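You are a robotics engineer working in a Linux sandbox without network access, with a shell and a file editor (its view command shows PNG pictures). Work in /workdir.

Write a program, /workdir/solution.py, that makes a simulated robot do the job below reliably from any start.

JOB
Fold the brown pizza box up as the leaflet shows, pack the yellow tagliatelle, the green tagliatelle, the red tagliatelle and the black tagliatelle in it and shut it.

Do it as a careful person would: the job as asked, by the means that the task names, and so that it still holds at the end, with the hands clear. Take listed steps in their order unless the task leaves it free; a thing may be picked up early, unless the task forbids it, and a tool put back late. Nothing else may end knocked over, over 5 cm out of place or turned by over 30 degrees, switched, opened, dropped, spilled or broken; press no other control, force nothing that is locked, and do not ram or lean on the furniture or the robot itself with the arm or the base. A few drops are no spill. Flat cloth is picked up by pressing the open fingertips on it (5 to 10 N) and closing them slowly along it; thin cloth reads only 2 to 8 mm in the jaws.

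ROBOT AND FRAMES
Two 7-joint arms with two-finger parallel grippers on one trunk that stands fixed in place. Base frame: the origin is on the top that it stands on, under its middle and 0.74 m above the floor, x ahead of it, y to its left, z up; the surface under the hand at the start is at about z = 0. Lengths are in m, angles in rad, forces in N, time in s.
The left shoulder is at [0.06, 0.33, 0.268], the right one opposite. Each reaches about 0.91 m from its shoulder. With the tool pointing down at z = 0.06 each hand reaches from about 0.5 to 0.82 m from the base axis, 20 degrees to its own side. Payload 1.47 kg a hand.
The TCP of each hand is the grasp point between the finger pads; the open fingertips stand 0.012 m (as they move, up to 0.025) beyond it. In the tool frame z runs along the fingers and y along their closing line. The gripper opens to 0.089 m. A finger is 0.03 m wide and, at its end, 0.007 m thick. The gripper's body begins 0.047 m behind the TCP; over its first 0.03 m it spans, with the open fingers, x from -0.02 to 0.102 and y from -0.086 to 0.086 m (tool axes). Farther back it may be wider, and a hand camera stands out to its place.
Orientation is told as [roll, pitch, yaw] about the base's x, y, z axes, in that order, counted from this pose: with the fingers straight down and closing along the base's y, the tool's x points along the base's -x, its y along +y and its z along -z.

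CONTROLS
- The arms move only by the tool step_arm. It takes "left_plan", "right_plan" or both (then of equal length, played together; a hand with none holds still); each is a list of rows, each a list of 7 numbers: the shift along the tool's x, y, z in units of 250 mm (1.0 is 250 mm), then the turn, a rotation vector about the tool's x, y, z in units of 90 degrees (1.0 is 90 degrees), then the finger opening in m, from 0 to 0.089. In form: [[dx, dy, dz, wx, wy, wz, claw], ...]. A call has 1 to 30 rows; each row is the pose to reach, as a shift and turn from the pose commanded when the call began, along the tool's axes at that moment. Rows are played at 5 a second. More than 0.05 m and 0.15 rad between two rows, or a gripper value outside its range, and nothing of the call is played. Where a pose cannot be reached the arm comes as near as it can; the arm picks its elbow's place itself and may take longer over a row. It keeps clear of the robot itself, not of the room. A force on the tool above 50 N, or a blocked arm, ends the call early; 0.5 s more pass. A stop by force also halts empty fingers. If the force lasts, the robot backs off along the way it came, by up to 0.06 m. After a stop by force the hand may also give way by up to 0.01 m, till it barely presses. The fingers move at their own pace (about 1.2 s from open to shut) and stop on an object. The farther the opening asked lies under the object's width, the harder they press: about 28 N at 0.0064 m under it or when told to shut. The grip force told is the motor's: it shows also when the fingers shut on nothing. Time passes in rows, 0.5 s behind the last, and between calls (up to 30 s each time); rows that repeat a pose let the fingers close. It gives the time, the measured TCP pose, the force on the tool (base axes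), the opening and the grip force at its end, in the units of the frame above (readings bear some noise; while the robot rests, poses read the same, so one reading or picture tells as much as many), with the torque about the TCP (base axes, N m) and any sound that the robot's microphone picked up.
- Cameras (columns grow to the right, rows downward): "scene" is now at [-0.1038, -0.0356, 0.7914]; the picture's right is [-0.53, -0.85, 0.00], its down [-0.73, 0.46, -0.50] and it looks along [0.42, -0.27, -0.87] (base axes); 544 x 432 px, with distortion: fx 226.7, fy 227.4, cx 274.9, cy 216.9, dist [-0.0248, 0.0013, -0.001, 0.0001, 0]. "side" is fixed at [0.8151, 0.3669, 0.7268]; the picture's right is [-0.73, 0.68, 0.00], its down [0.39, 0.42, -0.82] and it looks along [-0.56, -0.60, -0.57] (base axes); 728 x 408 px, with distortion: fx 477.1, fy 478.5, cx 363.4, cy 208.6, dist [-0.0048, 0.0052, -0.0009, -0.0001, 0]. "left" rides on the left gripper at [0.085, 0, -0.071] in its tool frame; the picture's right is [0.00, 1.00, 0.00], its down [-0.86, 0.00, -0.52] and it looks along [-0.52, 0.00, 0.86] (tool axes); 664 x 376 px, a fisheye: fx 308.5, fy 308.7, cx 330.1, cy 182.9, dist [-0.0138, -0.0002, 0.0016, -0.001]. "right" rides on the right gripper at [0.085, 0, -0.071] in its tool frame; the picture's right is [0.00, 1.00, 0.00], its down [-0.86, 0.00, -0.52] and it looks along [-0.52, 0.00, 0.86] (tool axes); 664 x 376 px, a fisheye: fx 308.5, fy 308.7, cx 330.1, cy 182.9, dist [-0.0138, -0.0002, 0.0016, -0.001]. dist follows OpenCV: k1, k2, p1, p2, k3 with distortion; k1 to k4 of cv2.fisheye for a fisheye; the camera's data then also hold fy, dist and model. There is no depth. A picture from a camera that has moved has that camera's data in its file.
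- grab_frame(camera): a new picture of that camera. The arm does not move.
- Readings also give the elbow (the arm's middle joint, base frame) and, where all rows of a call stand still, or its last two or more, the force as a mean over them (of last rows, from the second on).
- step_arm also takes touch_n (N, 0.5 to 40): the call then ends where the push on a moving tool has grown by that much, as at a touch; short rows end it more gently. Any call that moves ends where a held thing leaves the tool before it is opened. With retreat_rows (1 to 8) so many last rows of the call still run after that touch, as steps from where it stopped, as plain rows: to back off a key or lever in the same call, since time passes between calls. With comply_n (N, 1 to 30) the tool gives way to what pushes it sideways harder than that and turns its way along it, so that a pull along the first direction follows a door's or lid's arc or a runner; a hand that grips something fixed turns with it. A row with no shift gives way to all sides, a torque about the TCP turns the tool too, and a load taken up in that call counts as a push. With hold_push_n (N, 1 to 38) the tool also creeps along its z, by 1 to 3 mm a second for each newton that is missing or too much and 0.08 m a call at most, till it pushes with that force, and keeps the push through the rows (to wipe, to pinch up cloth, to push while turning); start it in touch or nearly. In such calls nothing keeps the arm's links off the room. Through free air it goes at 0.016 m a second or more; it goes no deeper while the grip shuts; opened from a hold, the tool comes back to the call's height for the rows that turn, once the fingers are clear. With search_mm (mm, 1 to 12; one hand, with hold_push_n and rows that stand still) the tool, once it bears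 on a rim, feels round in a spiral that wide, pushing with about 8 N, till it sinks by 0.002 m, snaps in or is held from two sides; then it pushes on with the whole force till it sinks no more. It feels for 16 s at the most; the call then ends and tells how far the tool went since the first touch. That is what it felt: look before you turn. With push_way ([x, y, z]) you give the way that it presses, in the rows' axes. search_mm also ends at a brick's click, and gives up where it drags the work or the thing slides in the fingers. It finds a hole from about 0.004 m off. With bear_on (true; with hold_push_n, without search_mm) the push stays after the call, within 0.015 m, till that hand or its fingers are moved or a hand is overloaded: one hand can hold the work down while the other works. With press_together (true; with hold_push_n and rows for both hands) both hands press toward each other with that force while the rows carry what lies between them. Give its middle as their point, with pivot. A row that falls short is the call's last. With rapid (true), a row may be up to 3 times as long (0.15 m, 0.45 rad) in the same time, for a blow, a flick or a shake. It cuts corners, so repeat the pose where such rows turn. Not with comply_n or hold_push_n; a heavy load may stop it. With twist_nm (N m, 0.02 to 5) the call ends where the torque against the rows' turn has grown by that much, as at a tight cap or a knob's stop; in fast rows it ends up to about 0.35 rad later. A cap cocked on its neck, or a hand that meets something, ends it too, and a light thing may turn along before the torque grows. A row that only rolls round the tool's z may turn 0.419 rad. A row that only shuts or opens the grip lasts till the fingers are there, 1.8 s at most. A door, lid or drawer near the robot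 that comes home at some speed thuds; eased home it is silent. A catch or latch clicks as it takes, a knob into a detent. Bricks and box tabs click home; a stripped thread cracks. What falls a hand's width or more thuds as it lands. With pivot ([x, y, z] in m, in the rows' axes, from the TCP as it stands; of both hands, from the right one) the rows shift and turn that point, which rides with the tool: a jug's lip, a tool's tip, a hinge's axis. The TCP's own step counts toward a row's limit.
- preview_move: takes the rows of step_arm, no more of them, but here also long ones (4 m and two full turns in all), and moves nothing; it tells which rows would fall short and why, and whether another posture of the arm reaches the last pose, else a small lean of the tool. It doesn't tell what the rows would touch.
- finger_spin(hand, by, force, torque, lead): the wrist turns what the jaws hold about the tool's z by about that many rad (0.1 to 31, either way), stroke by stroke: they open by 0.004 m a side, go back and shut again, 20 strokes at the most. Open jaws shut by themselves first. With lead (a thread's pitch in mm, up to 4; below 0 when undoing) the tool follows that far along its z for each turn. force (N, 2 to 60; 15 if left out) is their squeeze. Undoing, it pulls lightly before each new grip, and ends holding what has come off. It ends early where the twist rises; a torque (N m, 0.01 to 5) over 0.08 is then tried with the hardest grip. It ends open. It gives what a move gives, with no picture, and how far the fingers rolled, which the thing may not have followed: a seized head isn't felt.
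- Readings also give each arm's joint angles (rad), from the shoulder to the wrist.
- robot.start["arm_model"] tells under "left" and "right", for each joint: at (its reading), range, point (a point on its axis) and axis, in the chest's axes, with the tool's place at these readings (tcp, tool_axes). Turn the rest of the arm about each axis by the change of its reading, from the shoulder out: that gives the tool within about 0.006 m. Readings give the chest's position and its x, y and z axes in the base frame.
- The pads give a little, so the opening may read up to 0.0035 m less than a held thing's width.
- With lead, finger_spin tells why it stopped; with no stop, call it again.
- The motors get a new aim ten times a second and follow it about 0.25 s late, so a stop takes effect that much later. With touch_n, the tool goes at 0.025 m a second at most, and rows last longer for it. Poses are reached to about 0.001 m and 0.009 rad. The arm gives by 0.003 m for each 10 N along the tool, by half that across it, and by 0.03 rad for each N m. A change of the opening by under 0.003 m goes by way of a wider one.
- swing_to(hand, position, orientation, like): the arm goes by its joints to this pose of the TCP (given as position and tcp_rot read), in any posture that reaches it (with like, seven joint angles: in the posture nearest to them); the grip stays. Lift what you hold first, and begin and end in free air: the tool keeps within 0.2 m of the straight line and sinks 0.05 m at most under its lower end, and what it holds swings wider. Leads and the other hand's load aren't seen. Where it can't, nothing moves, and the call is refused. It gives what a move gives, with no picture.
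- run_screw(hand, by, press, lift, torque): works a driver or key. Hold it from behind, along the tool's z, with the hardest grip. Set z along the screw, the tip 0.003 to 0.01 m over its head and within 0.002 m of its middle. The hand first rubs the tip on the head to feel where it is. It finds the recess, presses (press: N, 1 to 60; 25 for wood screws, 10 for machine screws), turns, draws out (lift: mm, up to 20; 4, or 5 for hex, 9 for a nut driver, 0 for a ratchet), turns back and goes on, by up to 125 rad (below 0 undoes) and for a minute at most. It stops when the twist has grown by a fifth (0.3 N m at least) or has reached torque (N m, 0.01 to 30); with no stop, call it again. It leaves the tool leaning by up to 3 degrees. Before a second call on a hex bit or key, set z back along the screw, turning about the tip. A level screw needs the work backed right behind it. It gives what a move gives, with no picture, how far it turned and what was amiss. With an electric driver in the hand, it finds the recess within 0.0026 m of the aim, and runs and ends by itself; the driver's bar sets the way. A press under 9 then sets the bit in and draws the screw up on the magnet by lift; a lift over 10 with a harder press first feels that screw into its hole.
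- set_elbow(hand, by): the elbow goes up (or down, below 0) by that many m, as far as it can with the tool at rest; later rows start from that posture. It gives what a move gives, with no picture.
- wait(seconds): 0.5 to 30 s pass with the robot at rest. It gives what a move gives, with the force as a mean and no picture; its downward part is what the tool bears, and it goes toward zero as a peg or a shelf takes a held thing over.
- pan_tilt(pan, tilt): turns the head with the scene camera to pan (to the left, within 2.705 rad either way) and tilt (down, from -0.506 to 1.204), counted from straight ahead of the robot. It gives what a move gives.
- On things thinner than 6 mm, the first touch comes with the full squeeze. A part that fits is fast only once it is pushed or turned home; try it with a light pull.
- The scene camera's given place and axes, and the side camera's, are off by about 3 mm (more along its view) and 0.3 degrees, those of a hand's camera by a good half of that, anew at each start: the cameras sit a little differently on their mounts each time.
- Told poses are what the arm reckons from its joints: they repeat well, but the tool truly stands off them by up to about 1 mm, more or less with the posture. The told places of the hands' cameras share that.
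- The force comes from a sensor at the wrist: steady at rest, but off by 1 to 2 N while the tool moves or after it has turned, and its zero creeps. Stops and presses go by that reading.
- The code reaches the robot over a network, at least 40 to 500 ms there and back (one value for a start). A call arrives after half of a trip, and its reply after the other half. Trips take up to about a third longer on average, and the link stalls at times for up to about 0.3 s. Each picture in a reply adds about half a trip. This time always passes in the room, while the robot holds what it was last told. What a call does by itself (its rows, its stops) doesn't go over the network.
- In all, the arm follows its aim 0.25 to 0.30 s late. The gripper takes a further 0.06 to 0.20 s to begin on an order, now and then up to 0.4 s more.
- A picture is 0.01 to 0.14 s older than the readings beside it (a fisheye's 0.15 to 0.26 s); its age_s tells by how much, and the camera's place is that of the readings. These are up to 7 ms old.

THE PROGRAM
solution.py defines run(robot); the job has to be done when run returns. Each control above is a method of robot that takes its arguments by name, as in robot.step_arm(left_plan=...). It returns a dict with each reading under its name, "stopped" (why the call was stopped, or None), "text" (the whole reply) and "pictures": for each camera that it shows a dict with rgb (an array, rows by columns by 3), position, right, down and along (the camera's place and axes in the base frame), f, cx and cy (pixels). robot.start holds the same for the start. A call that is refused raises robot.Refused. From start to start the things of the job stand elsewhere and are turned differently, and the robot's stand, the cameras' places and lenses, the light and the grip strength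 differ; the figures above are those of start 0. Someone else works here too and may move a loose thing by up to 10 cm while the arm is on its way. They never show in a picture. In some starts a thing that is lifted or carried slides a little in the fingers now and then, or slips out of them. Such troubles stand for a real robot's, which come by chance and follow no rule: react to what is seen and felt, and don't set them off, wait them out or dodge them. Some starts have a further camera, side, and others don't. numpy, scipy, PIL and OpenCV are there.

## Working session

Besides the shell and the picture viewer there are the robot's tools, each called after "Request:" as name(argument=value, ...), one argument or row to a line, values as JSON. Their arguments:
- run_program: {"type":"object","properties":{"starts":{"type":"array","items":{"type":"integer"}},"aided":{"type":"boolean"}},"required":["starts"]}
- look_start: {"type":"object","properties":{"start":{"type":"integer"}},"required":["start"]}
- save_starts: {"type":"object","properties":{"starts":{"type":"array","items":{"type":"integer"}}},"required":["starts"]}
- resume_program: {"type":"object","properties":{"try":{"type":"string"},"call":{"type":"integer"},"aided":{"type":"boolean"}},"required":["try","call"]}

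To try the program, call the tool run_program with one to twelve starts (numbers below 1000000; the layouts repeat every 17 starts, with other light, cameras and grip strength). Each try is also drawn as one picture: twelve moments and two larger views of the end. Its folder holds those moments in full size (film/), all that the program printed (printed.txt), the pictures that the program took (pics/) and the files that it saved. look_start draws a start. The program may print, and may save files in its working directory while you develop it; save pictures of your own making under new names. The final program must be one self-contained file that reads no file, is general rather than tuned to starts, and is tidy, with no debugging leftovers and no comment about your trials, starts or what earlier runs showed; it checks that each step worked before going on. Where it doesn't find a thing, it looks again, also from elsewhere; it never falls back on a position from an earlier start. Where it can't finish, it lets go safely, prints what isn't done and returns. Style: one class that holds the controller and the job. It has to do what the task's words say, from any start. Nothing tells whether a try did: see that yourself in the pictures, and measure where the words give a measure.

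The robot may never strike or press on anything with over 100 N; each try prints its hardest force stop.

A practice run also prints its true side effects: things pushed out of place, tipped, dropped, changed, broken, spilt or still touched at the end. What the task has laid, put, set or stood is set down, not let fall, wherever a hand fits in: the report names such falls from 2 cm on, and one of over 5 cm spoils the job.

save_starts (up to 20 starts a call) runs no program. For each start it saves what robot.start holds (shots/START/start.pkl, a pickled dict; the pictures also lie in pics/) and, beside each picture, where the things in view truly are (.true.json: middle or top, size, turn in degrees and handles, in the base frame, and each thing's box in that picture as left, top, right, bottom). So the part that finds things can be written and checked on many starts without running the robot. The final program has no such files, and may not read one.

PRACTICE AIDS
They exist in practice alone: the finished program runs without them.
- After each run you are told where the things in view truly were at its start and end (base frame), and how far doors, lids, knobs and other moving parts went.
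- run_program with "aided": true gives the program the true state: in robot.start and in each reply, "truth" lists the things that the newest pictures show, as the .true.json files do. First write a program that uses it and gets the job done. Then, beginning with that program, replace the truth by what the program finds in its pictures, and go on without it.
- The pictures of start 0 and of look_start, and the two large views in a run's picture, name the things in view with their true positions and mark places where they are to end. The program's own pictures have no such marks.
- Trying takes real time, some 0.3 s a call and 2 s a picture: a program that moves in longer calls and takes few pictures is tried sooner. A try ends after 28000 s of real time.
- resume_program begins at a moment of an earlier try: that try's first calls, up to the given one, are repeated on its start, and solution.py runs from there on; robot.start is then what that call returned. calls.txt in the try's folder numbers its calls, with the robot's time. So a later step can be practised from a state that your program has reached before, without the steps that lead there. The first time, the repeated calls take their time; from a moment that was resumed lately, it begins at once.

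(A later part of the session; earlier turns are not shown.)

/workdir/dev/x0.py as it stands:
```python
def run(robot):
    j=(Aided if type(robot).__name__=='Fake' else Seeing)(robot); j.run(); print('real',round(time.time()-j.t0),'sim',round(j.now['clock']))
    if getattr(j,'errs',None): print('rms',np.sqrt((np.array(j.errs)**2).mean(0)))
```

```bash
cd /workdir; cat src/f_see.py; dev/mk.sh dev/x0.py; cat dev/dry.sh dev/fake.py dev/tr.sh
```

```text
    # ---- seeing ----

    def look_from(self, point, hands=HANDS, height=0.5):
        """Holds a hand's camera straight over a point; lists the hand that got there, if any."""
        yaws = np.arange(12) * np.pi / 6
        rots = turn(Z, yaws) @ TOOL_DOWN @ turn(Y, LENS_TILT)
        strokes = [[(np.array([*point[:2], height]) - rot @ LENS, rot, WIDE)] for rot in rots]
        for plan in self.solo_plans(strokes, hands, np.abs(np.sin(yaws)))[:3]:
            if self.arrange(plan.goals, {plan.hand: WIDE}):
                self.trace("lookout", point, plan.hand, plan.stroke, round(plan.cost, 2))
                return [plan.hand]
        return []

    def shot(self, camera, picture=None):
        """A picture, and the pixels in it that the robot doesn't hide."""
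        picture = picture or self.robot.grab_frame(camera=camera)["pictures"][camera]
        centres = [self.balls(hand, self.joints(hand), self.pose(hand)[2]) for hand in HANDS]
        radii = [self.arms[hand]["radius"] for hand in HANDS]
        for p, rot, gap in map(self.pose, HANDS):
            centres.append(p + (FINGER_BALLS * [1, gap / 2 + 0.004, 1] + fingertip(gap) * Z) @ rot.T)
            radii.append(np.full(len(FINGER_BALLS), 0.01))
        for a, b, radius in self.fixed_parts():
            centres.append(np.linspace(a, b, int(np.linalg.norm(np.subtract(b, a)) / radius) + 2))
            radii.append(np.full(len(centres[-1]), radius))
        return camera, picture, uncovered(picture, np.vstack(centres), np.concatenate(radii))

    def view(self, camera, picture, clear):
        return View(camera, picture, layers(picture, self.tints[camera], clear), 1.0 if camera in HANDS else 0.4)

    def views(self, *cameras):
        return [self.view(*self.shot(camera)) for camera in cameras]

    def survey(self):
        """Looks down on the table from several points till everything on it is found."""
        shots = [self.shot(*entry) for entry in self.now["pictures"].items() if entry[0] in CAMERAS]
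        self.map_room()
        for hand in HANDS:
            self.shift(hand, max(HEADROOM + 0.05 - self.tip(hand)[2], 0) * Z)
        for count, point in enumerate(LOOKOUTS, 1):
            shots += [self.shot(hand) for hand in self.look_from(point, [("right",), ("left",), HANDS][min(count, 3) - 1])]
            if count >= 4 and self.find_all(shots):
                self.map_room()
                return
        raise Hitch("the box and the leaflet are not to be seen")

    def find_all(self, shots):
        """Finds the table, the leaflet, the blank, the nests and whatever else lies about."""
        for camera in {shot[0] for shot in shots}:
            self.tints[camera] = table_tint([picture for name, picture, _ in shots if name == camera])
        views = [self.view(*shot) for shot in shots]
        green = sum(lay_out(view, MAP, table=1).area for view in views)
        top = ndimage.binary_opening(green > 0.5 + sum(lay_out(view, MAP, floor=0.5).area for view in views), iterations=3)
        if top.sum() < 1000:
            return False
        parts = ndimage.label(ndimage.binary_dilation(top, iterations=25))[0]
        top &= parts == np.bincount(parts[top]).argmax()
        centre, size, yaw = cv2.minAreaRect(MAP[top][:, :2].astype("f4"))
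        yaw = (yaw + 90 * (size[0] > size[1]) + 90) % 180 - 90
        self.table = np.array([*centre, np.radians(yaw), *np.sort(size) / 2 + CELL / 2])
        inside = self.table_margin(MAP) > 0
        sheets = [lay_out(view, MAP, paper=0.6, floor=0.3, table=-1) for view in views]
        leaflet, paper = locate([sheet._replace(area=np.minimum(sheet.area, inside)) for sheet in sheets], leaflet_solids(HOME))
        sheets = [lay_out(view, MAP, box=1) for view in views]
        open_to = [cover(sheet, leaflet_solids(leaflet)) == 0 for sheet in sheets]
        blank = carried(SLABS, panel_frames(HOME, {}))
        place, card = locate([sheet._replace(area=sheet.area * seen * inside) for sheet, seen in zip(sheets, open_to)], blank)
        self.trace("support", paper, card)
        if min(paper, card) < 30000:
            return False
        other = sum(lay_out(view, MAP, seen=1, table=-1).area * seen for view, seen in zip(views, open_to))
        under = ndimage.binary_dilation(cover(sheets[0], standing(blank, place)))
        loose = ndimage.binary_opening((other > 0.5) & (other > 2 * green) & inside & ~under, np.ones((3, 3)))
        self.leaflet, self.place, self.clutter = leaflet, place, np.maximum(ndimage.distance_transform_edt(~loose) - 0.5, 0) * CELL
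        self.fit_box(views)
        for colour in NEST_SPOTS:
            self.find_nest(colour, views)
        loose &= 2 * sum(lay_out(view, MAP, card=1).area for view in views) < other
        for foot in self.nests.values():
            loose &= np.linalg.norm(MAP - foot, axis=-1) > 0.05
        self.odds = MAP[ndimage.binary_opening(loose, np.ones((3, 3)))]
        return True

    def past_leaflet(self, sheet):
        """Blanks out what the leaflet hides, unless the camera is right beside it."""
        hidden = cover(sheet, leaflet_solids(self.leaflet)) * (sheet.eye[2] > LEAFLET[2])
        return sheet._replace(area=sheet.area * (hidden == 0))

    def seek_nest(self, colour, views):
        """Finds a nest in the views at hand, or else by looking down from one point after another."""
        points = iter([self.nests.get(colour, self.place), self.place, *LOOKOUTS])
        while not self.find_nest(colour, views):
            point = next(points, None)
            if point is None:
                raise Hitch(f"the {colour} tagliatelle is not to be seen")
            views = self.views("scene", *self.look_from(point))

    def look(self, tag, views=()):
        """Brings what is known about the box up to date; gives the views."""
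        views = [*views, *self.views("scene", *HANDS)]
        self.fit_box(views)
        return views

    def inspect(self):
        """Takes a thorough look at the box, from either end."""
        views = []
        for depth in (-0.16, 0.2):
            views += self.views(*self.look_from(standing(depth * Y, self.place), height=0.36))
        return self.look("inspect", views[:-1])

    def find_nest(self, colour, views):
        """Finds a nest by its colour, and by the colour around it whether it stands on the table, the board or the box."""
        def evidence(grid):
            sheets = [self.past_leaflet(lay_out(view, grid, seen=-1, **{colour: 2})) for view in views]
            return [sheet._replace(area=sheet.area * np.clip(4 * unit(sheet.eye - grid)[..., 2] - 1.6, 0, 1).astype("f4"))
                    for sheet in sheets]

        votes = sum(np.maximum(sheet.area, 0.15 * sheet.area) for sheet in evidence(MAP + 0.02 * Z))
        votes = cv2.GaussianBlur(votes, (0, 0), 1.5) - cv2.GaussianBlur(np.maximum(votes, 0), (0, 0), 5)
        votes *= (self.table_margin(MAP) > 0.01) * (leaflet_distance(self.leaflet, MAP) > 0.01)
        if colour in self.nests:
            votes *= 1 + np.exp(-(np.linalg.norm(MAP - self.nests[colour], axis=-1) / 0.1) ** 2)
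        foot = MAP.reshape(-1, 3)[votes.argmax()]
        ring = foot + turn(Z, np.arange(24).reshape(4, 6) * np.pi / 12) @ X * 0.036
        card, table = np.sum([view.weight * np.sum(seen_at(view, ring, "card", "table"), (1, 2)) for view in views], 0)
        on_box = any(cv2.pointPolygonTest(outline[:, :2].astype("f4"), foot[:2], False) > 0
                     for outline in outlines(self.place, self.folds).values() if outline[:, 2].max() < 0.01)
        level = CARD if on_box else BOARD if card > table else 0.0
        sheets = evidence(table_grid(foot, 0.1, 0.001))
        foot, _ = climb(lambda foot: support(sheets, nest_solid(foot)), foot + level * Z, 0.008 * np.eye(3)[:2], 4)
        inside, near = ([support([sheet._replace(area=np.maximum(sheet.area, 0))], solid) for sheet in sheets]
                        for solid in (nest_solid(foot), 1.8 * nest_solid(HOME) + foot))
        self.trace("nest", colour, foot, votes.max(), np.round(inside), np.round(near))
        if sum(inside) < max(1000, 0.7 * sum(near)):
            return False
        self.nests[colour] = foot
        return True

    def box_sheets(self, views):
        """What the views tell about the box around its place. The leaflet's drawings and the board look like card."""
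        grid, sheets = table_grid(standing(0.08 * Y, self.place), 0.52, 0.004), []
        corners = np.vstack(list(outlines(self.place, self.folds).values()))
        for view in views:
            area, rims = (cv2.GaussianBlur(layer, (0, 0), 0.8) for layer in seen_at(view, grid, "box", "rim"))
            sheet = Sheet(view.picture["position"], grid[0, 0, :2], 0.004, area)
            leaflet = ndimage.binary_dilation(cover(sheet, leaflet_solids(self.leaflet)), iterations=2)
            hides = leaflet_distance(self.leaflet, np.linspace(sheet.eye, corners, 40)[:-2]).min() < 0
            trust = view.weight * ~(leaflet & (hides | (area > 0))) * ((area < 0) | (sample(self.clutter, grid) > 0.005))
            sheets.append(sheet._replace(area=trust * np.minimum(area, 0.6 * area), rims=RIM_WEIGHT * trust * rims))
        return sheets

    def guess_box(self, views):
        """Roughly the place and the folds that best explain the views, as one row of numbers."""
        expected = np.r_[self.place, [self.folds[name] for name in FOLDS]]
        doubt, sheets = np.r_[0.01, 0.01, 0.04, np.full(len(FOLDS), 10.0)], self.box_sheets(views)
        hidden = PANELS if self.folds["lid"] > 45 else [name for name in PANELS if "inner wall" in self.done and "front" in name]
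        rims = {name: points for name, points in RIMS.items() if name in self.bent and name not in hidden or name == "base"}

        def score(values):
            frames = panel_frames(values[:3], dict(zip(FOLDS, values[3:])))
            return (support(sheets, carried(SLABS, frames), carried(rims, frames))
                    - PRIOR * np.log1p(np.abs(values - expected) / doubt).sum())

        axes, moves = np.eye(len(expected)), turn(Z, self.place[2]).T
        moves[2] = 4 * (Z + 0.07 * moves[0])
        moves = moves @ axes[:3]
        best, top = climb(score, expected, 0.024 * moves, 4)
        for guess in FOLD_GUESSES:
            if set(guess) <= self.touched and (len(guess) > 1 or len(self.touched) < 3):
                values = best.copy()
                values[[3 + FOLDS.index(name) for name in guess]] = list(guess.values())
                best, top = max((best, top), (values, score(values)), key=lambda entry: entry[1])
        return climb(score, best, np.vstack([0.004 * moves, 8 * axes[3:][self.loose_folds()]]), 2)[0]

    def loose_folds(self):
        """Tells for each fold whether it has been worked on since it was last known, and stands free."""
        return np.array([name in self.touched and (len(self.touched) < 3 or name in ("front wall", "lid")) for name in FOLDS])

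    def fit_box(self, views):
        """Fits the box to its outline in the views, and learns on the way how the cameras sit on their mounts."""
        values, loose = self.guess_box(views), self.loose_folds()
        count, jumped = len(values), np.linalg.norm((values[:3] - self.place) * [1, 1, 0.3]) > 0.012
        prior = np.r_[values[:3] if jumped else self.place, values[3:], self.mounts]
        doubt = np.r_[0.004, 0.004, 0.02, np.where(loose, 6.0, [2.5 if name in self.bent else 0.7 for name in FOLDS])]
        stiffness = linalg.block_diag(np.diag(doubt ** -2), np.linalg.inv(self.mount_doubt))
        values = np.r_[values, self.mounts]

        def edges_at(values):
            return carried(EDGES, panel_frames(values[:3], dict(zip(FOLDS, values[3:]))))

        for tolerance in (0.005, 0.003, 0.002, 0.0012, 0.0012):
            edges, nudges = edges_at(values), 0.01 * np.diag(doubt)
            solids = carried(SLABS, panel_frames(values[:3], dict(zip(FOLDS, values[3:]))))
            motion = np.stack([(edges_at(values[:count] + nudge) - edges)[:, 0] / nudge.sum() for nudge in nudges], -1)
            normal, pull = stiffness.copy(), stiffness @ (prior - values)
            for view in views:
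                mount = count + 6 * CAMERAS.index(view.camera) + np.arange(6)
                axes = np.array([view.picture[key] for key in ("right", "down", "along")])
                eye, spin = view.picture["position"] + values[mount[:3]] @ axes, values[mount[3:]] @ axes
                turned = dict(zip(("right", "down", "along"), axes + np.cross(spin, axes)), position=eye)
                chosen, across, offset, pixel = outline_offsets(view._replace(picture={**view.picture, **turned}), solids, edges)
                rows = np.zeros((len(chosen), len(values)))
                rows[:, :count] = np.einsum("nk,nkp->np", across, motion[chosen])
                rows[:, mount] = -np.hstack([across @ axes.T, np.cross(edges[chosen, 0] - eye, across) @ axes.T])
                weight = 1 / (EDGE_NOISE ** 2 + (3 * pixel) ** 2) / (1 + (offset / (tolerance + pixel)) ** 2) ** 2
                normal += rows.T @ (rows * weight[:, None])
                pull += rows.T @ (offset * weight)
            values = values + np.linalg.solve(normal, pull)
        covariance = np.linalg.inv(normal)
        self.place, self.mounts = values[:3], values[count:]
        self.mount_doubt = covariance[count:, count:] + (MOUNT_DRIFT * np.diag(MOUNT_DOUBT)) ** 2
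        self.folds.update(zip(FOLDS, np.where(loose, values[3:count], prior[3:count])))
        return np.sqrt(np.diag(covariance)[:3])
#!/bin/bash
# dry runs of the given layouts, summarised
mkdir -p /tmp/dry; cd /tmp/dry
echo "$@" | tr ' ' '\n' | OMP_NUM_THREADS=1 xargs -P 2 -I{} sh -c 'python /workdir/dev/fake.py {} v > {}.txt 2>&1'
for n in "$@"; do echo "$n: drags $(grep -c ' drag ' $n.txt) slides $(grep -c ' slide ' $n.txt) noroute $(grep -c 'NO ROUTE' $n.txt) hitch $(grep -c HITCH $n.txt) | $(grep STEP $n.txt | sed -E 's/.*STEP [a-z ]+ ([0-9.]+) .*/\1/' | tr '\n' ' ')| $(tail -2 $n.txt | tr '\n' ' ' | sed 's/The box is folded, packed and shut./OK/' | cut -c1-150)"; done
import sys,pickle,json,glob,time
import numpy as np
class Fake:
    class Refused(Exception): pass
    def __init__(s,n,ns):
        s.ns=ns; s.start=pickle.load(open('/workdir/shots/%d/start.pkl'%n,'rb')); tr={}
        for f in glob.glob('/workdir/shots/%d/pics/*.true.json'%n):
            for t in json.load(open(f))['things']: tr[t['name']]=t
        s.start['truth']=list(tr.values()); s.state=dict(s.start); s.state['truth']=[]; s.arms={h:ns['read_arm'](s.start,h) for h in('left','right')}
    def set(s,h,q):
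        p,R=s.ns['forward'](s.arms[h],q)[:2]; s.state[h+'_joint angles']=list(q); s.state[h+'_position']=list(p)
        s.state[h+'_tcp_rot']=list(s.ns['Rotation'].from_matrix(R@s.ns['TOOL_DOWN']).as_euler('xyz'))
    def swing_to(s,hand,position,orientation,like):
        s.state['clock']+=0.9+np.abs(np.array(like)-s.state[hand+'_joint angles']).max()/0.88; s.set(hand,np.array(like)); return dict(s.state)
    def step_arm(s,left_plan=None,right_plan=None,**kw):
        Rot=s.ns['Rotation']
        for h,rows in(('left',left_plan),('right',right_plan)):
            if rows is None: continue
            q=np.array(s.state[h+'_joint angles']); p,R=s.ns['forward'](s.arms[h],q)[:2]
            for r in rows: q=s.ns['follow'](s.arms[h],q,p+R@np.array(r[:3])*0.25,R@Rot.from_rotvec(np.array(r[3:6])*np.pi/2).as_matrix())
            g=rows[-1][6]; s.set(h,q); s.state[h+'_opening']=0.054 if g==0.049 else max(g,0.001); s.state[h+'_grasp_force']=10*(g==0.049); s.state['text']='click'; s.state['clock']+=0.6+0.2*len(rows); s.state[h+'_contact_force']=[0,0,25]
        return dict(s.state)
    def wait(s,seconds):
        s.state["clock"]+=seconds; return dict(s.state)
    def grab_frame(s,camera): return {'truth':[]}
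if __name__=='__main__':
    ns={}; exec(compile(open('/workdir/solution.py').read(),'/workdir/solution.py','exec'),ns); ns['Dev'].verbose=len(sys.argv)>2; ns['Aided'].press=lambda s,h,hold,push:s.play(h,hold[1:]); ns['Aided'].pry=lambda s,h,o,l:(s.play(h,s.edge_stroke(*o,[(l,0.01),(l/2,l)])),0)[1]; ns['run'](Fake(int(sys.argv[1]),ns))
#!/bin/bash
# merged log of a run: dev/tr.sh run from to [grep -v pattern]
cat /workdir/runs/$1/printed.txt /workdir/runs/$1/trace.txt 2>/dev/null | grep -E '^[0-9]+ ' | sort -s -n -k1,1 | awk -v a=${2:-0} -v b=${3:-99999} '$1>=a && $1<=b' | grep -v -E "candidate|leaflet [0-9]{1,3} |nest error|floor |press |lookout|${4:-zzzz}" | cut -c1-${W:-150}
```

Request:
run_program(
  starts=[51,53,57,59,61,62,63,64],
  aided=true,
)

```text
start 51: the program ran to its end; ended at 548 s after 380 calls; force stops 7, the hardest at 66 N; side effects: none; picture: runs/053_start51/film.png
truly, at the start (base frame, m): brown pizza box middle [0.136, -0.154, 0.002], turned -1.0 degrees; yellow tagliatelle middle [0.505, -0.5, 0.014], turned 104.0 degrees; brown pizza box inside top [0.136, -0.152, 0.003], turned -1.0 degrees; green tagliatelle middle [0.556, -0.629, 0.014], turned -16.0 degrees; red tagliatelle middle [0.14, -0.465, 0.026], turned -160.0 degrees; black tagliatelle middle [0.183, -0.542, 0.026], turned -120.0 degrees; leaflet middle [0.409, -0.126, 0.133], turned -91.0 degrees; brown pizza box right back ear middle [0.255, -0.033, 0.002], turned to 0.0 degrees (shut 90.0, open 0.0); brown pizza box right side middle [0.254, -0.156, 0.002], turned to 0.0 degrees (shut 90.0, open 0.0); brown pizza box right lid wing middle [0.247, 0.089, 0.002], turned to 0.0 degrees (shut 90.0, open 0.0); brown pizza box back wall middle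 [0.137, -0.031, 0.002], turned to -0.0 degrees (shut 90.0, open 0.0); pasta board middle [0.118, -0.528, 0.006], turned -60.0 degrees; brown pizza box lid middle [0.139, 0.087, 0.002], turned to 0.0 degrees (shut 90.0, open 0.0); brown pizza box right front ear middle [0.253, -0.278, 0.002], turned to -0.0 degrees (shut 90.0, open 0.0); brown pizza box lid flap middle [0.14, 0.2, 0.002], turned to 0.0 degrees (shut 90.0, open 0.0); brown pizza box front wall middle [0.134, -0.277, 0.002], turned to -0.0 degrees (shut 90.0, open 0.0)
truly, at the end (base frame, m): brown pizza box middle [0.478, 0.213, 0.002], turned -105.0 degrees; yellow tagliatelle middle [0.505, -0.5, 0.014], turned 104.0 degrees; brown pizza box inside top [0.48, 0.212, 0.003], turned -105.0 degrees; green tagliatelle middle [0.556, -0.629, 0.014], turned -16.0 degrees; red tagliatelle middle [0.14, -0.465, 0.026], turned -160.0 degrees; black tagliatelle middle [0.183, -0.542, 0.026], turned -120.0 degrees; brown pizza box left front ear middle [0.407, 0.357, 0.025], turned to -64.0 degrees (shut 90.0, open 0.0); brown pizza box left side middle [0.503, 0.303, 0.028], turned to 84.7 degrees (shut 90.0, open 0.0); brown pizza box front wall middle [0.359, 0.245, 0.002], turned to 0.1 degrees (shut 90.0, open 0.0); brown pizza box wall top middle [0.33, 0.253, 0.002], turned to 0.5 degrees (shut 90.0, open 0.0); brown pizza box inner wall middle [0.302, 0.261, 0.002], turned to -0.0 degrees (shut 90.0, open 0.0); brown pizza box right front ear middle [0.37, 0.176, 0.03], turned to 87.8 degrees (shut 90.0, open 0.0); brown pizza box right back ear middle [0.553, 0.126, 0.03], turned to 85.9 degrees (shut 90.0, open 0.0); brown pizza box left back ear middle [0.589, 0.25, 0.031], turned to 82.0 degrees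 (shut 90.0, open 0.0); brown pizza box back wall middle [0.597, 0.18, 0.002], turned to 0.2 degrees (shut 90.0, open 0.0); brown pizza box lid middle [0.711, 0.149, 0.001], turned to -0.4 degrees (shut 90.0, open 0.0)
truly, parts that move: brown pizza box right back ear turns from 90 (shut) to 0 (open) degrees: 0 at the start, -23.9 to 163.6 on the way, 85.9 at the end; brown pizza box right side turns from 90 (shut) to 0 (open) degrees: 0 at the start, 0 to 146.4 on the way, 86.2 at the end; brown pizza box right lid wing turns from 90 (shut) to 0 (open) degrees: 0 at the start, 0 to 0.2 on the way, 0.2 at the end; brown pizza box back wall turns from 90 (shut) to 0 (open) degrees: -0 at the start, -0 to 0.2 on the way, 0.2 at the end; brown pizza box lid turns from 90 (shut) to 0 (open) degrees: 0 at the start, -0.4 to 0 on the way, -0.4 at the end; brown pizza box right front ear turns from 90 (shut) to 0 (open) degrees: -0 at the start, -23.6 to 167.9 on the way, 87.8 at the end; brown pizza box lid flap turns from 90 (shut) to 0 (open) degrees: 0 at the start, 0 to 0 on the way, 0 at the end; brown pizza box front wall turns from 90 (shut) to 0 (open) degrees: -0 at the start, -0 to 1 on the way, 0.1 at the end
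Not finished: could not fold the left front ear.
real 910 sim 546
rms [0.937 2.181 0.195]

start 53: the program ran to its end; ended at 840 s after 541 calls; force stops 0; side effects: none; picture: runs/053_start53/film.png
truly, at the start (base frame, m): brown pizza box middle [0.11, -0.165, 0.002], turned 2.0 degrees; yellow tagliatelle middle [0.391, -0.491, 0.014], turned 91.0 degrees; brown pizza box inside top [0.11, -0.163, 0.003], turned 2.0 degrees; green tagliatelle middle [0.558, -0.528, 0.014], turned 1.0 degrees; red tagliatelle middle [0.14, -0.466, 0.026], turned 175.0 degrees; black tagliatelle middle [0.147, -0.554, 0.026], turned -145.0 degrees; leaflet middle [0.51, -0.165, 0.133], turned -94.0 degrees; pasta board middle [0.094, -0.514, 0.006], turned -85.0 degrees; brown pizza box right back ear middle [0.224, -0.038, 0.002], turned to 0.0 degrees (shut 90.0, open 0.0); brown pizza box right lid wing middle [0.21, 0.084, 0.002], turned to 0.0 degrees (shut 90.0, open 0.0); crumb tray middle [0.37, -0.62, 0.01], turned -3.0 degrees; brown pizza box right side middle [0.228, -0.161, 0.002], turned to 0.0 degrees (shut 90.0, open 0.0)
truly, at the end (base frame, m): brown pizza box middle [0.285, -0.028, 0.002], turned -3.0 degrees; yellow tagliatelle middle [0.391, -0.491, 0.014], turned 91.0 degrees; brown pizza box inside top [0.285, -0.026, 0.003], turned -3.0 degrees; green tagliatelle middle [0.558, -0.528, 0.014], turned 1.0 degrees; red tagliatelle middle [0.14, -0.466, 0.026], turned 175.0 degrees; black tagliatelle middle [0.147, -0.554, 0.026], turned -145.0 degrees; brown pizza box wall top middle [0.281, -0.121, 0.055], turned to 79.4 degrees (shut 90.0, open 0.0); brown pizza box right front ear middle [0.344, -0.124, 0.029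], turned to 89.6 degrees (shut 90.0, open 0.0); brown pizza box front wall middle [0.281, -0.124, 0.028], turned to 89.6 degrees (shut 90.0, open 0.0); brown pizza box inner wall middle [0.281, -0.117, 0.03], turned to 99.7 degrees (shut 90.0, open 0.0); brown pizza box right back ear middle [0.353, 0.066, 0.029], turned to 83.0 degrees (shut 90.0, open 0.0); brown pizza box left front ear middle [0.218, -0.118, 0.029], turned to 89.6 degrees (shut 90.0, open 0.0); leaflet middle [0.51, -0.165, 0.133], turned -94.0 degrees; brown pizza box lid middle [0.297, 0.213, 0.002], turned to 0.1 degrees (shut 90.0, open 0.0); brown pizza box right lid wing middle [0.404, 0.212, 0.002], turned to -0.1 degrees (shut 90.0, open 0.0); brown pizza box back wall middle [0.291, 0.096, 0.002], turned to -0.2 degrees (shut 90.0, open 0.0)
truly, parts that move: brown pizza box right back ear turns from 90 (shut) to 0 (open) degrees: 0 at the start, -25.2 to 160 on the way, 83 at the end; brown pizza box right lid wing turns from 90 (shut) to 0 (open) degrees: 0 at the start, -0.3 to 5.5 on the way, -0.1 at the end; brown pizza box right side turns from 90 (shut) to 0 (open) degrees: 0 at the start, 0 to 146.9 on the way, 88.7 at the end; brown pizza box right front ear turns from 90 (shut) to 0 (open) degrees: -0 at the start, -24.8 to 157.5 on the way, 89.6 at the end; brown pizza box back wall turns from 90 (shut) to 0 (open) degrees: -0 at the start, -0.3 to 0.4 on the way, -0.2 at the end; brown pizza box front wall turns from 90 (shut) to 0 (open) degrees: -0 at the start, -0.1 to 90.5 on the way, 89.6 at the end; brown pizza box lid flap turns from 90 (shut) to 0 (open) degrees: 0 at the start, 0 to 112.7 on the way, 65.1 at the end; brown pizza box lid turns from 90 (shut) to 0 (open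) degrees: 0 at the start, -0.4 to 0.2 on the way, 0.1 at the end
Not finished: could not fold the right lid wing and the left lid wing.
real 1318 sim 839
rms [1.001 1.131 0.149]

start 57: the program ran to its end; ended at 753 s after 514 calls; force stops 0; side effects: nest green was dropped, not set down; green tagliatelle was let fall 9 cm into its place; picture: runs/053_start57/film.png
truly, at the start (base frame, m): brown pizza box middle [0.188, 0.134, 0.002], turned 9.0 degrees; yellow tagliatelle middle [0.432, -0.129, 0.014], turned 86.0 degrees; brown pizza box inside top [0.188, 0.135, 0.003], turned 9.0 degrees; green tagliatelle middle [0.567, -0.309, 0.014], turned 40.0 degrees; red tagliatelle middle [0.222, -0.136, 0.026], turned 169.0 degrees; black tagliatelle middle [0.221, -0.224, 0.026], turned -151.0 degrees; leaflet middle [0.489, 0.166, 0.133], turned -82.0 degrees; brown pizza box right front ear middle [0.324, 0.032, 0.002], turned to -0.0 degrees (shut 90.0, open 0.0); brown pizza box right side middle [0.304, 0.153, 0.002], turned to 0.0 degrees (shut 90.0, open 0.0); crumb tray middle [0.37, -0.32, 0.01], turned -3.0 degrees; brown pizza box front wall middle [0.208, 0.012, 0.002], turned to -0.0 degrees (shut 90.0, open 0.0); brown pizza box wall top middle [0.213, -0.018, 0.002], turned to -0.0 degrees (shut 90.0, open 0.0); brown pizza box inner wall middle [0.218, -0.047, 0.002], turned to -0.0 degrees (shut 90.0, open 0.0); brown pizza box right back ear middle [0.284, 0.274, 0.002], turned to 0.0 degrees (shut 90.0, open 0.0); pasta board middle [0.171, -0.179, 0.006], turned -91.0 degrees; brown pizza box back wall middle [0.168, 0.255, 0.002], turned to -0.0 degrees (shut 90.0, open 0.0)
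truly, at the end (base frame, m): brown pizza box middle [0.24, 0.291, 0.002], turned -6.0 degrees; yellow tagliatelle middle [0.283, 0.327, 0.017], turned 147.0 degrees; brown pizza box inside top [0.24, 0.293, 0.003], turned -6.0 degrees; green tagliatelle middle [0.567, -0.309, 0.028], turned 126.0 degrees; red tagliatelle middle [0.222, -0.136, 0.026], turned 169.0 degrees; black tagliatelle middle [0.221, -0.224, 0.026], turned -151.0 degrees; crumb tray middle [0.37, -0.32, 0.01], turned -3.0 degrees; brown pizza box lid flap middle [0.273, 0.6, 0.124], turned to 64.9 degrees (shut 90.0, open 0.0); brown pizza box right lid wing middle [0.35, 0.503, 0.084], turned to 88.9 degrees (shut 90.0, open 0.0); brown pizza box lid middle [0.264, 0.517, 0.064], turned to -2.1 degrees (shut 90.0, open 0.0); brown pizza box left lid wing middle [0.177, 0.521, 0.084], turned to 89.8 degrees (shut 90.0, open 0.0); brown pizza box right back ear middle [0.313, 0.381, 0.028], turned to 83.6 degrees (shut 90.0, open 0.0); brown pizza box back wall middle [0.253, 0.411, 0.014], turned to 26.9 degrees (shut 90.0, open 0.0); brown pizza box left back ear middle [0.188, 0.393, 0.028], turned to 85.4 degrees (shut 90.0, open 0.0); brown pizza box right side middle [0.331, 0.282, 0.028], turned to 89.5 degrees (shut 90.0, open 0.0); pasta board middle [0.171, -0.179, 0.006], turned -91.0 degrees
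truly, parts that move: brown pizza box right front ear turns from 90 (shut) to 0 (open) degrees: -0 at the start, -28 to 158.2 on the way, 89.6 at the end; brown pizza box right side turns from 90 (shut) to 0 (open) degrees: 0 at the start, 0 to 148.3 on the way, 89.5 at the end; brown pizza box front wall turns from 90 (shut) to 0 (open) degrees: -0 at the start, -0.2 to 90.6 on the way, 89.6 at the end; brown pizza box wall top turns from 90 (shut) to 0 (open) degrees: -0 at the start, -0 to 80.6 on the way, 78.7 at the end; brown pizza box inner wall turns from 90 (shut) to 0 (open) degrees: -0 at the start, -0 to 123.3 on the way, 100.3 at the end; brown pizza box right back ear turns from 90 (shut) to 0 (open) degrees: 0 at the start, -28.4 to 162.6 on the way, 83.6 at the end; brown pizza box back wall turns from 90 (shut) to 0 (open) degrees: -0 at the start, -0.2 to 26.9 on the way, 26.9 at the end; brown pizza box right lid wing turns from 90 (shut) to 0 (open) degrees: 0 at the start, 0 to 150.5 on the way, 88.9 at the end
Not finished: could not pack the green tagliatelle.
real 1200 sim 752
rms [0.993 1.88  0.303]

start 59: the program ran to its end; ended at 712 s after 459 calls; force stops 0; side effects: none; picture: runs/053_start59/film.png
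truly, at the start (base frame, m): brown pizza box middle [0.137, -0.142, 0.002], turned -2.0 degrees; yellow tagliatelle middle [0.383, -0.482, 0.014], turned 65.0 degrees; brown pizza box inside top [0.137, -0.14, 0.003], turned -2.0 degrees; green tagliatelle middle [0.509, -0.612, 0.014], turned 36.0 degrees; red tagliatelle middle [0.211, -0.48, 0.026], turned 164.0 degrees; black tagliatelle middle [0.202, -0.567, 0.026], turned -156.0 degrees; leaflet middle [0.41, -0.141, 0.133], turned -83.0 degrees; brown pizza box right back ear middle [0.26, -0.024, 0.002], turned to 0.0 degrees (shut 90.0, open 0.0); brown pizza box right lid wing middle [0.255, 0.098, 0.002], turned to 0.0 degrees (shut 90.0, open 0.0); brown pizza box right side middle [0.255, -0.147, 0.002], turned to 0.0 degrees (shut 90.0, open 0.0); brown pizza box back wall middle [0.142, -0.019, 0.002], turned to -0.0 degrees (shut 90.0, open 0.0); brown pizza box lid middle [0.147, 0.099, 0.002], turned to 0.0 degrees (shut 90.0, open 0.0); pasta board middle [0.156, -0.518, 0.006], turned -96.0 degrees; brown pizza box right front ear middle [0.25, -0.269, 0.002], turned to -0.0 degrees (shut 90.0, open 0.0); brown pizza box lid flap middle [0.152, 0.213, 0.002], turned to 0.0 degrees (shut 90.0, open 0.0); crumb tray middle [0.37, -0.62, 0.01], turned -3.0 degrees
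truly, at the end (base frame, m): brown pizza box middle [0.193, 0.151, 0.002], turned -62.0 degrees; yellow tagliatelle middle [0.383, -0.482, 0.014], turned 65.0 degrees; brown pizza box inside top [0.195, 0.152, 0.003], turned -62.0 degrees; green tagliatelle middle [0.509, -0.612, 0.014], turned 36.0 degrees; red tagliatelle middle [0.211, -0.48, 0.026], turned 164.0 degrees; black tagliatelle middle [0.202, -0.567, 0.026], turned -156.0 degrees; brown pizza box wall top middle [0.111, 0.108, 0.055], turned to 77.5 degrees (shut 90.0, open 0.0); brown pizza box inner wall middle [0.114, 0.109, 0.03], turned to 101.6 degrees (shut 90.0, open 0.0); brown pizza box front wall middle [0.108, 0.106, 0.028], turned to 89.6 degrees (shut 90.0, open 0.0); brown pizza box right front ear middle [0.14, 0.052, 0.029], turned to 89.6 degrees (shut 90.0, open 0.0); brown pizza box right lid wing middle [0.451, 0.188, 0.022], turned to 89.6 degrees (shut 90.0, open 0.0); brown pizza box left front ear middle [0.081, 0.163, 0.029], turned to 89.6 degrees (shut 90.0, open 0.0); brown pizza box lid middle [0.407, 0.264, 0.002], turned to 0.0 degrees (shut 90.0, open 0.0); brown pizza box left lid wing middle [0.369, 0.342, 0.022], turned to 90.0 degrees (shut 90.0, open 0.0); brown pizza box lid flap middle [0.496, 0.311, 0.022], turned to 65.7 degrees (shut 90.0, open 0.0); brown pizza box right back ear middle [0.307, 0.14, 0.029], turned to 85.3 degrees (shut 90.0, open 0.0)
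truly, parts that move: brown pizza box right back ear turns from 90 (shut) to 0 (open) degrees: 0 at the start, -12.1 to 159.4 on the way, 85.3 at the end; brown pizza box right lid wing turns from 90 (shut) to 0 (open) degrees: 0 at the start, -0.1 to 151.5 on the way, 89.6 at the end; brown pizza box right side turns from 90 (shut) to 0 (open) degrees: 0 at the start, 0 to 141.8 on the way, 88.6 at the end; brown pizza box back wall turns from 90 (shut) to 0 (open) degrees: -0 at the start, -0.5 to 0.5 on the way, -0.1 at the end; brown pizza box lid turns from 90 (shut) to 0 (open) degrees: 0 at the start, -0.2 to 0.1 on the way, 0 at the end; brown pizza box right front ear turns from 90 (shut) to 0 (open) degrees: -0 at the start, -11.9 to 155.5 on the way, 89.6 at the end; brown pizza box lid flap turns from 90 (shut) to 0 (open) degrees: 0 at the start, 0 to 113.2 on the way, 65.7 at the end; brown pizza box front wall turns from 90 (shut) to 0 (open) degrees: -0 at the start, -0.2 to 90.6 on the way, 89.6 at the end
Not finished: could not fold the back wall.
real 1204 sim 710
rms [1.217 1.97  0.196]

start 61: the program ran to its end; ended at 1242 s after 815 calls; force stops 3, the hardest at 73 N; side effects: none; picture: runs/053_start61/film.png
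truly, at the start (base frame, m): brown pizza box middle [0.079, -0.16, 0.002], turned 2.0 degrees; yellow tagliatelle middle [0.482, -0.532, 0.014], turned 88.0 degrees; brown pizza box inside top [0.079, -0.158, 0.003], turned 2.0 degrees; green tagliatelle middle [0.559, -0.646, 0.014], turned 33.0 degrees; red tagliatelle middle [0.177, -0.478, 0.026], turned 171.0 degrees; black tagliatelle middle [0.179, -0.566, 0.026], turned -149.0 degrees; leaflet middle [0.457, -0.112, 0.133], turned -94.0 degrees; brown pizza box right back ear middle [0.193, -0.033, 0.002], turned to 0.0 degrees (shut 90.0, open 0.0); pasta board middle [0.128, -0.524, 0.006], turned -89.0 degrees; brown pizza box right side middle [0.197, -0.156, 0.002], turned to 0.0 degrees (shut 90.0, open 0.0); brown pizza box right lid wing middle [0.178, 0.089, 0.002], turned to 0.0 degrees (shut 90.0, open 0.0); brown pizza box right front ear middle [0.201, -0.278, 0.002], turned to -0.0 degrees (shut 90.0, open 0.0)
truly, at the end (base frame, m): brown pizza box middle [0.278, 0.166, 0.002], turned -49.0 degrees; yellow tagliatelle middle [0.357, 0.151, 0.017], turned 119.0 degrees; brown pizza box inside top [0.279, 0.167, 0.003], turned -49.0 degrees; green tagliatelle middle [0.289, 0.225, 0.017], turned 123.0 degrees; red tagliatelle middle [0.291, 0.11, 0.017], turned -64.0 degrees; black tagliatelle middle [0.238, 0.167, 0.017], turned -75.0 degrees; brown pizza box wall top middle [0.207, 0.105, 0.055], turned to 79.7 degrees (shut 90.0, open 0.0); brown pizza box inner wall middle [0.21, 0.107, 0.03], turned to 99.4 degrees (shut 90.0, open 0.0); brown pizza box front wall middle [0.204, 0.103, 0.028], turned to 89.6 degrees (shut 90.0, open 0.0); brown pizza box lid flap middle [0.438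, 0.303, 0.204], turned to 66.5 degrees (shut 90.0, open 0.0); brown pizza box left front ear middle [0.166, 0.153, 0.029], turned to 89.6 degrees (shut 90.0, open 0.0); brown pizza box right front ear middle [0.248, 0.057, 0.029], turned to 89.6 degrees (shut 90.0, open 0.0); brown pizza box left side middle [0.218, 0.236, 0.028], turned to 88.9 degrees (shut 90.0, open 0.0); brown pizza box right side middle [0.338, 0.096, 0.028], turned to 88.8 degrees (shut 90.0, open 0.0); brown pizza box lid middle [0.418, 0.286, 0.105], turned to 41.4 degrees (shut 90.0, open 0.0); brown pizza box right lid wing middle [0.462, 0.209, 0.117], turned to 88.6 degrees (shut 90.0, open 0.0)
truly, parts that move: brown pizza box right back ear turns from 90 (shut) to 0 (open) degrees: 0 at the start, -27.8 to 162.3 on the way, 86.9 at the end; brown pizza box right side turns from 90 (shut) to 0 (open) degrees: 0 at the start, 0 to 148.1 on the way, 88.8 at the end; brown pizza box right lid wing turns from 90 (shut) to 0 (open) degrees: 0 at the start, -0.1 to 153.3 on the way, 88.6 at the end; brown pizza box right front ear turns from 90 (shut) to 0 (open) degrees: -0 at the start, -27.8 to 162.2 on the way, 89.6 at the end; brown pizza box back wall turns from 90 (shut) to 0 (open) degrees: -0 at the start, -0.1 to 57.7 on the way, 23 at the end; brown pizza box front wall turns from 90 (shut) to 0 (open) degrees: -0 at the start, -0.1 to 90.5 on the way, 89.6 at the end; brown pizza box lid turns from 90 (shut) to 0 (open) degrees: 0 at the start, -2.4 to 82.8 on the way, 41.4 at the end; brown pizza box wall top turns from 90 (shut) to 0 (open) degrees: -0 at the start, -0 to 93.1 on the way, 79.7 at the end
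Not finished: could not fold the lid.
real 1918 sim 1242
rms [ 1.568 18.458  1.24 ]

start 62: the program ran to its end; ended at 1004 s after 595 calls; force stops 0; side effects: none; picture: runs/053_start62/film.png
truly, at the start (base frame, m): brown pizza box middle [0.186, -0.144, 0.002], turned -5.0 degrees; yellow tagliatelle middle [0.438, -0.37, 0.014], turned 73.0 degrees; brown pizza box inside top [0.187, -0.142, 0.003], turned -5.0 degrees; green tagliatelle middle [0.507, -0.524, 0.014], turned 41.0 degrees; red tagliatelle middle [0.183, -0.459, 0.026], turned -167.0 degrees; black tagliatelle middle [0.217, -0.54, 0.026], turned -127.0 degrees; leaflet middle [0.467, -0.085, 0.133], turned -88.0 degrees; brown pizza box right back ear middle [0.315, -0.033, 0.002], turned to 0.0 degrees (shut 90.0, open 0.0); pasta board middle [0.154, -0.519, 0.006], turned -67.0 degrees; brown pizza box right lid wing middle [0.317, 0.09, 0.002], turned to 0.0 degrees (shut 90.0, open 0.0); brown pizza box right side middle [0.304, -0.155, 0.002], turned to 0.0 degrees (shut 90.0, open 0.0); brown pizza box back wall middle [0.198, -0.021, 0.002], turned to -0.0 degrees (shut 90.0, open 0.0); brown pizza box lid middle [0.209, 0.097, 0.002], turned to 0.0 degrees (shut 90.0, open 0.0); crumb tray middle [0.37, -0.62, 0.01], turned -3.0 degrees; brown pizza box right front ear middle [0.292, -0.277, 0.002], turned to -0.0 degrees (shut 90.0, open 0.0)
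truly, at the end (base frame, m): brown pizza box middle [0.244, -0.116, 0.002], turned 5.0 degrees; yellow tagliatelle middle [0.438, -0.37, 0.014], turned 73.0 degrees; brown pizza box inside top [0.244, -0.115, 0.003], turned 5.0 degrees; green tagliatelle middle [0.507, -0.524, 0.014], turned 41.0 degrees; red tagliatelle middle [0.183, -0.459, 0.026], turned -167.0 degrees; black tagliatelle middle [0.217, -0.54, 0.026], turned -127.0 degrees; brown pizza box left lid wing middle [0.138, 0.121, 0.022], turned to 91.5 degrees (shut 90.0, open 0.0); brown pizza box lid flap middle [0.217, 0.225, 0.022], turned to 64.7 degrees (shut 90.0, open 0.0); brown pizza box right lid wing middle [0.332, 0.136, 0.002], turned to 0.4 degrees (shut 90.0, open 0.0); brown pizza box lid middle [0.225, 0.124, 0.002], turned to 0.0 degrees (shut 90.0, open 0.0); brown pizza box left back ear middle [0.174, -0.027, 0.029], turned to 86.7 degrees (shut 90.0, open 0.0); brown pizza box back wall middle [0.234, 0.006, 0.002], turned to -0.0 degrees (shut 90.0, open 0.0); brown pizza box right back ear middle [0.299, -0.015, 0.028], turned to 82.1 degrees (shut 90.0, open 0.0); brown pizza box left side middle [0.152, -0.124, 0.028], turned to 88.8 degrees (shut 90.0, open 0.0); brown pizza box right side middle [0.335, -0.109, 0.028], turned to 89.5 degrees (shut 90.0, open 0.0); leaflet middle [0.473, -0.085, 0.133], turned -88.0 degrees
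truly, parts that move: brown pizza box right back ear turns from 90 (shut) to 0 (open) degrees: 0 at the start, -24 to 153.2 on the way, 82.1 at the end; brown pizza box right lid wing turns from 90 (shut) to 0 (open) degrees: 0 at the start, -0.3 to 6.7 on the way, 0.4 at the end; brown pizza box right side turns from 90 (shut) to 0 (open) degrees: 0 at the start, 0 to 146.4 on the way, 89.5 at the end; brown pizza box back wall turns from 90 (shut) to 0 (open) degrees: -0 at the start, -0.3 to 0.5 on the way, -0 at the end; brown pizza box lid turns from 90 (shut) to 0 (open) degrees: 0 at the start, -0.3 to 0.2 on the way, 0 at the end; brown pizza box right front ear turns from 90 (shut) to 0 (open) degrees: -0 at the start, -23.7 to 160.6 on the way, 89.6 at the end; brown pizza box inner wall turns from 90 (shut) to 0 (open) degrees: -0 at the start, -0 to 109.5 on the way, 98.3 at the end; brown pizza box wall top turns from 90 (shut) to 0 (open) degrees: -0 at the start, -0 to 96.3 on the way, 80.8 at the end
Not finished: could not fold the right lid wing.
real 1484 sim 1003
rms [1.314 1.997 0.183]

start 63: the program ran to its end; ended at 1068 s after 692 calls; force stops 2, the hardest at 50 N; side effects: nest board was pushed out of place; picture: runs/053_start63/film.png
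truly, at the start (base frame, m): brown pizza box middle [0.185, -0.145, 0.002], turned 9.0 degrees; yellow tagliatelle middle [0.459, -0.458, 0.014], turned 86.0 degrees; brown pizza box inside top [0.185, -0.143, 0.003], turned 9.0 degrees; green tagliatelle middle [0.5, -0.556, 0.014], turned -6.0 degrees; red tagliatelle middle [0.191, -0.439, 0.026], turned 177.0 degrees; black tagliatelle middle [0.202, -0.526, 0.026], turned -143.0 degrees; leaflet middle [0.451, -0.123, 0.133], turned -82.0 degrees; brown pizza box right side middle [0.302, -0.126, 0.002], turned to 0.0 degrees (shut 90.0, open 0.0); brown pizza box right back ear middle [0.283, -0.005, 0.002], turned to 0.0 degrees (shut 90.0, open 0.0); brown pizza box right front ear middle [0.321, -0.247, 0.002], turned to -0.0 degrees (shut 90.0, open 0.0); brown pizza box right lid wing middle [0.253, 0.114, 0.002], turned to 0.0 degrees (shut 90.0, open 0.0); brown pizza box back wall middle [0.166, -0.023, 0.002], turned to -0.0 degrees (shut 90.0, open 0.0); pasta board middle [0.147, -0.489, 0.006], turned -83.0 degrees; brown pizza box front wall middle [0.205, -0.267, 0.002], turned to -0.0 degrees (shut 90.0, open 0.0); brown pizza box lid middle [0.147, 0.093, 0.002], turned to 0.0 degrees (shut 90.0, open 0.0); brown pizza box wall top middle [0.21, -0.296, 0.002], turned to -0.0 degrees (shut 90.0, open 0.0)
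truly, at the end (base frame, m): brown pizza box middle [0.237, -0.456, 0.002], turned 4.0 degrees; yellow tagliatelle middle [0.27, -0.413, 0.017], turned 86.0 degrees; brown pizza box inside top [0.237, -0.454, 0.003], turned 4.0 degrees; green tagliatelle middle [0.192, -0.417, 0.017], turned -31.0 degrees; red tagliatelle middle [0.276, -0.486, 0.017], turned -151.0 degrees; black tagliatelle middle [0.2, -0.492, 0.017], turned -88.0 degrees; brown pizza box right back ear middle [0.292, -0.356, 0.028], turned to 85.0 degrees (shut 90.0, open 0.0); brown pizza box left back ear middle [0.167, -0.363, 0.028], turned to 80.7 degrees (shut 90.0, open 0.0); brown pizza box right side middle [0.329, -0.449, 0.028], turned to 89.7 degrees (shut 90.0, open 0.0); brown pizza box back wall middle [0.228, -0.333, 0.002], turned to 0.0 degrees (shut 90.0, open 0.0); brown pizza box left side middle [0.146, -0.463, 0.028], turned to 89.7 degrees (shut 90.0, open 0.0); brown pizza box wall top middle [0.245, -0.549, 0.055], turned to 78.1 degrees (shut 90.0, open 0.0); brown pizza box right lid wing middle [0.307, -0.231, 0.07], turned to 90.7 degrees (shut 90.0, open 0.0); brown pizza box lid middle [0.22, -0.229, 0.05], turned to 32.0 degrees (shut 90.0, open 0.0); brown pizza box inner wall middle [0.244, -0.545, 0.03], turned to 100.9 degrees (shut 90.0, open 0.0); brown pizza box left lid wing middle [0.133, -0.244, 0.07], turned to 89.9 degrees (shut 90.0, open 0.0)
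truly, parts that move: brown pizza box right side turns from 90 (shut) to 0 (open) degrees: 0 at the start, 0 to 148.2 on the way, 89.7 at the end; brown pizza box right back ear turns from 90 (shut) to 0 (open) degrees: 0 at the start, -27.9 to 159.4 on the way, 85 at the end; brown pizza box right front ear turns from 90 (shut) to 0 (open) degrees: -0 at the start, -27.8 to 159.7 on the way, 89.6 at the end; brown pizza box right lid wing turns from 90 (shut) to 0 (open) degrees: 0 at the start, -0.1 to 153.6 on the way, 90.7 at the end; brown pizza box back wall turns from 90 (shut) to 0 (open) degrees: -0 at the start, -0.4 to 46.3 on the way, 0 at the end; brown pizza box front wall turns from 90 (shut) to 0 (open) degrees: -0 at the start, -0.1 to 90.6 on the way, 89.6 at the end; brown pizza box lid turns from 90 (shut) to 0 (open) degrees: 0 at the start, -2.6 to 92.1 on the way, 32 at the end; brown pizza box wall top turns from 90 (shut) to 0 (open) degrees: -0 at the start, -0 to 80.7 on the way, 78.1 at the end
Not finished: could not fold the lid.
real 1738 sim 1067
rms [ 3.254 58.712  0.536]

start 64: the program ran to its end; ended at 937 s after 630 calls; force stops 4, the hardest at 69 N; side effects: none; picture: runs/053_start64/film.png
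truly, at the start (base frame, m): brown pizza box middle [0.196, -0.169, 0.002], turned -6.0 degrees; yellow tagliatelle middle [0.465, -0.525, 0.014], turned 112.0 degrees; brown pizza box inside top [0.196, -0.167, 0.003], turned -6.0 degrees; green tagliatelle middle [0.524, -0.661, 0.014], turned -14.0 degrees; red tagliatelle middle [0.187, -0.447, 0.026], turned -177.0 degrees; black tagliatelle middle [0.207, -0.533, 0.026], turned -137.0 degrees; leaflet middle [0.465, -0.191, 0.133], turned -86.0 degrees; brown pizza box right back ear middle [0.326, -0.06, 0.002], turned to 0.0 degrees (shut 90.0, open 0.0); brown pizza box right lid wing middle [0.329, 0.063, 0.002], turned to 0.0 degrees (shut 90.0, open 0.0); brown pizza box right side middle [0.313, -0.181, 0.002], turned to 0.0 degrees (shut 90.0, open 0.0); pasta board middle [0.148, -0.501, 0.006], turned -77.0 degrees; brown pizza box back wall middle [0.209, -0.046, 0.002], turned to -0.0 degrees (shut 90.0, open 0.0); brown pizza box lid middle [0.222, 0.071, 0.002], turned to 0.0 degrees (shut 90.0, open 0.0); brown pizza box right front ear middle [0.3, -0.303, 0.002], turned to -0.0 degrees (shut 90.0, open 0.0); crumb tray middle [0.37, -0.62, 0.01], turned -3.0 degrees; brown pizza box lid flap middle [0.234, 0.184, 0.002], turned to 0.0 degrees (shut 90.0, open 0.0)
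truly, at the end (base frame, m): brown pizza box middle [0.283, 0.136, 0.002], turned -58.0 degrees; yellow tagliatelle middle [0.341, 0.125, 0.017], turned -106.0 degrees; brown pizza box inside top [0.284, 0.136, 0.003], turned -58.0 degrees; green tagliatelle middle [0.297, 0.192, 0.017], turned 113.0 degrees; red tagliatelle middle [0.28, 0.087, 0.017], turned -88.0 degrees; black tagliatelle middle [0.234, 0.15, 0.017], turned -78.0 degrees; brown pizza box lid flap middle [0.342, 0.173, 0.237], turned to 28.5 degrees (shut 90.0, open 0.0); brown pizza box lid middle [0.374, 0.192, 0.132], turned to 52.6 degrees (shut 90.0, open 0.0); brown pizza box left lid wing middle [0.31, 0.255, 0.13], turned to 88.6 degrees (shut 90.0, open 0.0); brown pizza box right lid wing middle [0.402, 0.107, 0.13], turned to 87.9 degrees (shut 90.0, open 0.0); brown pizza box wall top middle [0.204, 0.086, 0.055], turned to 76.6 degrees (shut 90.0, open 0.0); brown pizza box inner wall middle [0.207, 0.088, 0.03], turned to 102.4 degrees (shut 90.0, open 0.0); brown pizza box front wall middle [0.201, 0.084, 0.028], turned to 89.6 degrees (shut 90.0, open 0.0); brown pizza box right front ear middle [0.237, 0.033, 0.029], turned to 89.6 degrees (shut 90.0, open 0.0); brown pizza box back wall middle [0.379, 0.195, 0.022], turned to 51.5 degrees (shut 90.0, open 0.0); brown pizza box left back ear middle [0.33, 0.239, 0.029], turned to 86.2 degrees (shut 90.0, open 0.0)
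truly, parts that move: brown pizza box right back ear turns from 90 (shut) to 0 (open) degrees: 0 at the start, -27.9 to 159.2 on the way, 86.3 at the end; brown pizza box right lid wing turns from 90 (shut) to 0 (open) degrees: 0 at the start, 0 to 152.6 on the way, 87.9 at the end; brown pizza box right side turns from 90 (shut) to 0 (open) degrees: 0 at the start, 0 to 146.7 on the way, 88.9 at the end; brown pizza box back wall turns from 90 (shut) to 0 (open) degrees: -0 at the start, -0.2 to 90.5 on the way, 51.5 at the end; brown pizza box lid turns from 90 (shut) to 0 (open) degrees: 0 at the start, -2.4 to 90.1 on the way, 52.6 at the end; brown pizza box right front ear turns from 90 (shut) to 0 (open) degrees: -0 at the start, -27.9 to 163.2 on the way, 89.6 at the end; brown pizza box lid flap turns from 90 (shut) to 0 (open) degrees: 0 at the start, 0 to 112.6 on the way, 28.5 at the end; brown pizza box inner wall turns from 90 (shut) to 0 (open) degrees: -0 at the start, -0 to 124.1 on the way, 102.4 at the end
Not finished: could not fold the lid.
real 1533 sim 936
rms [1.131 4.865 0.742]
```

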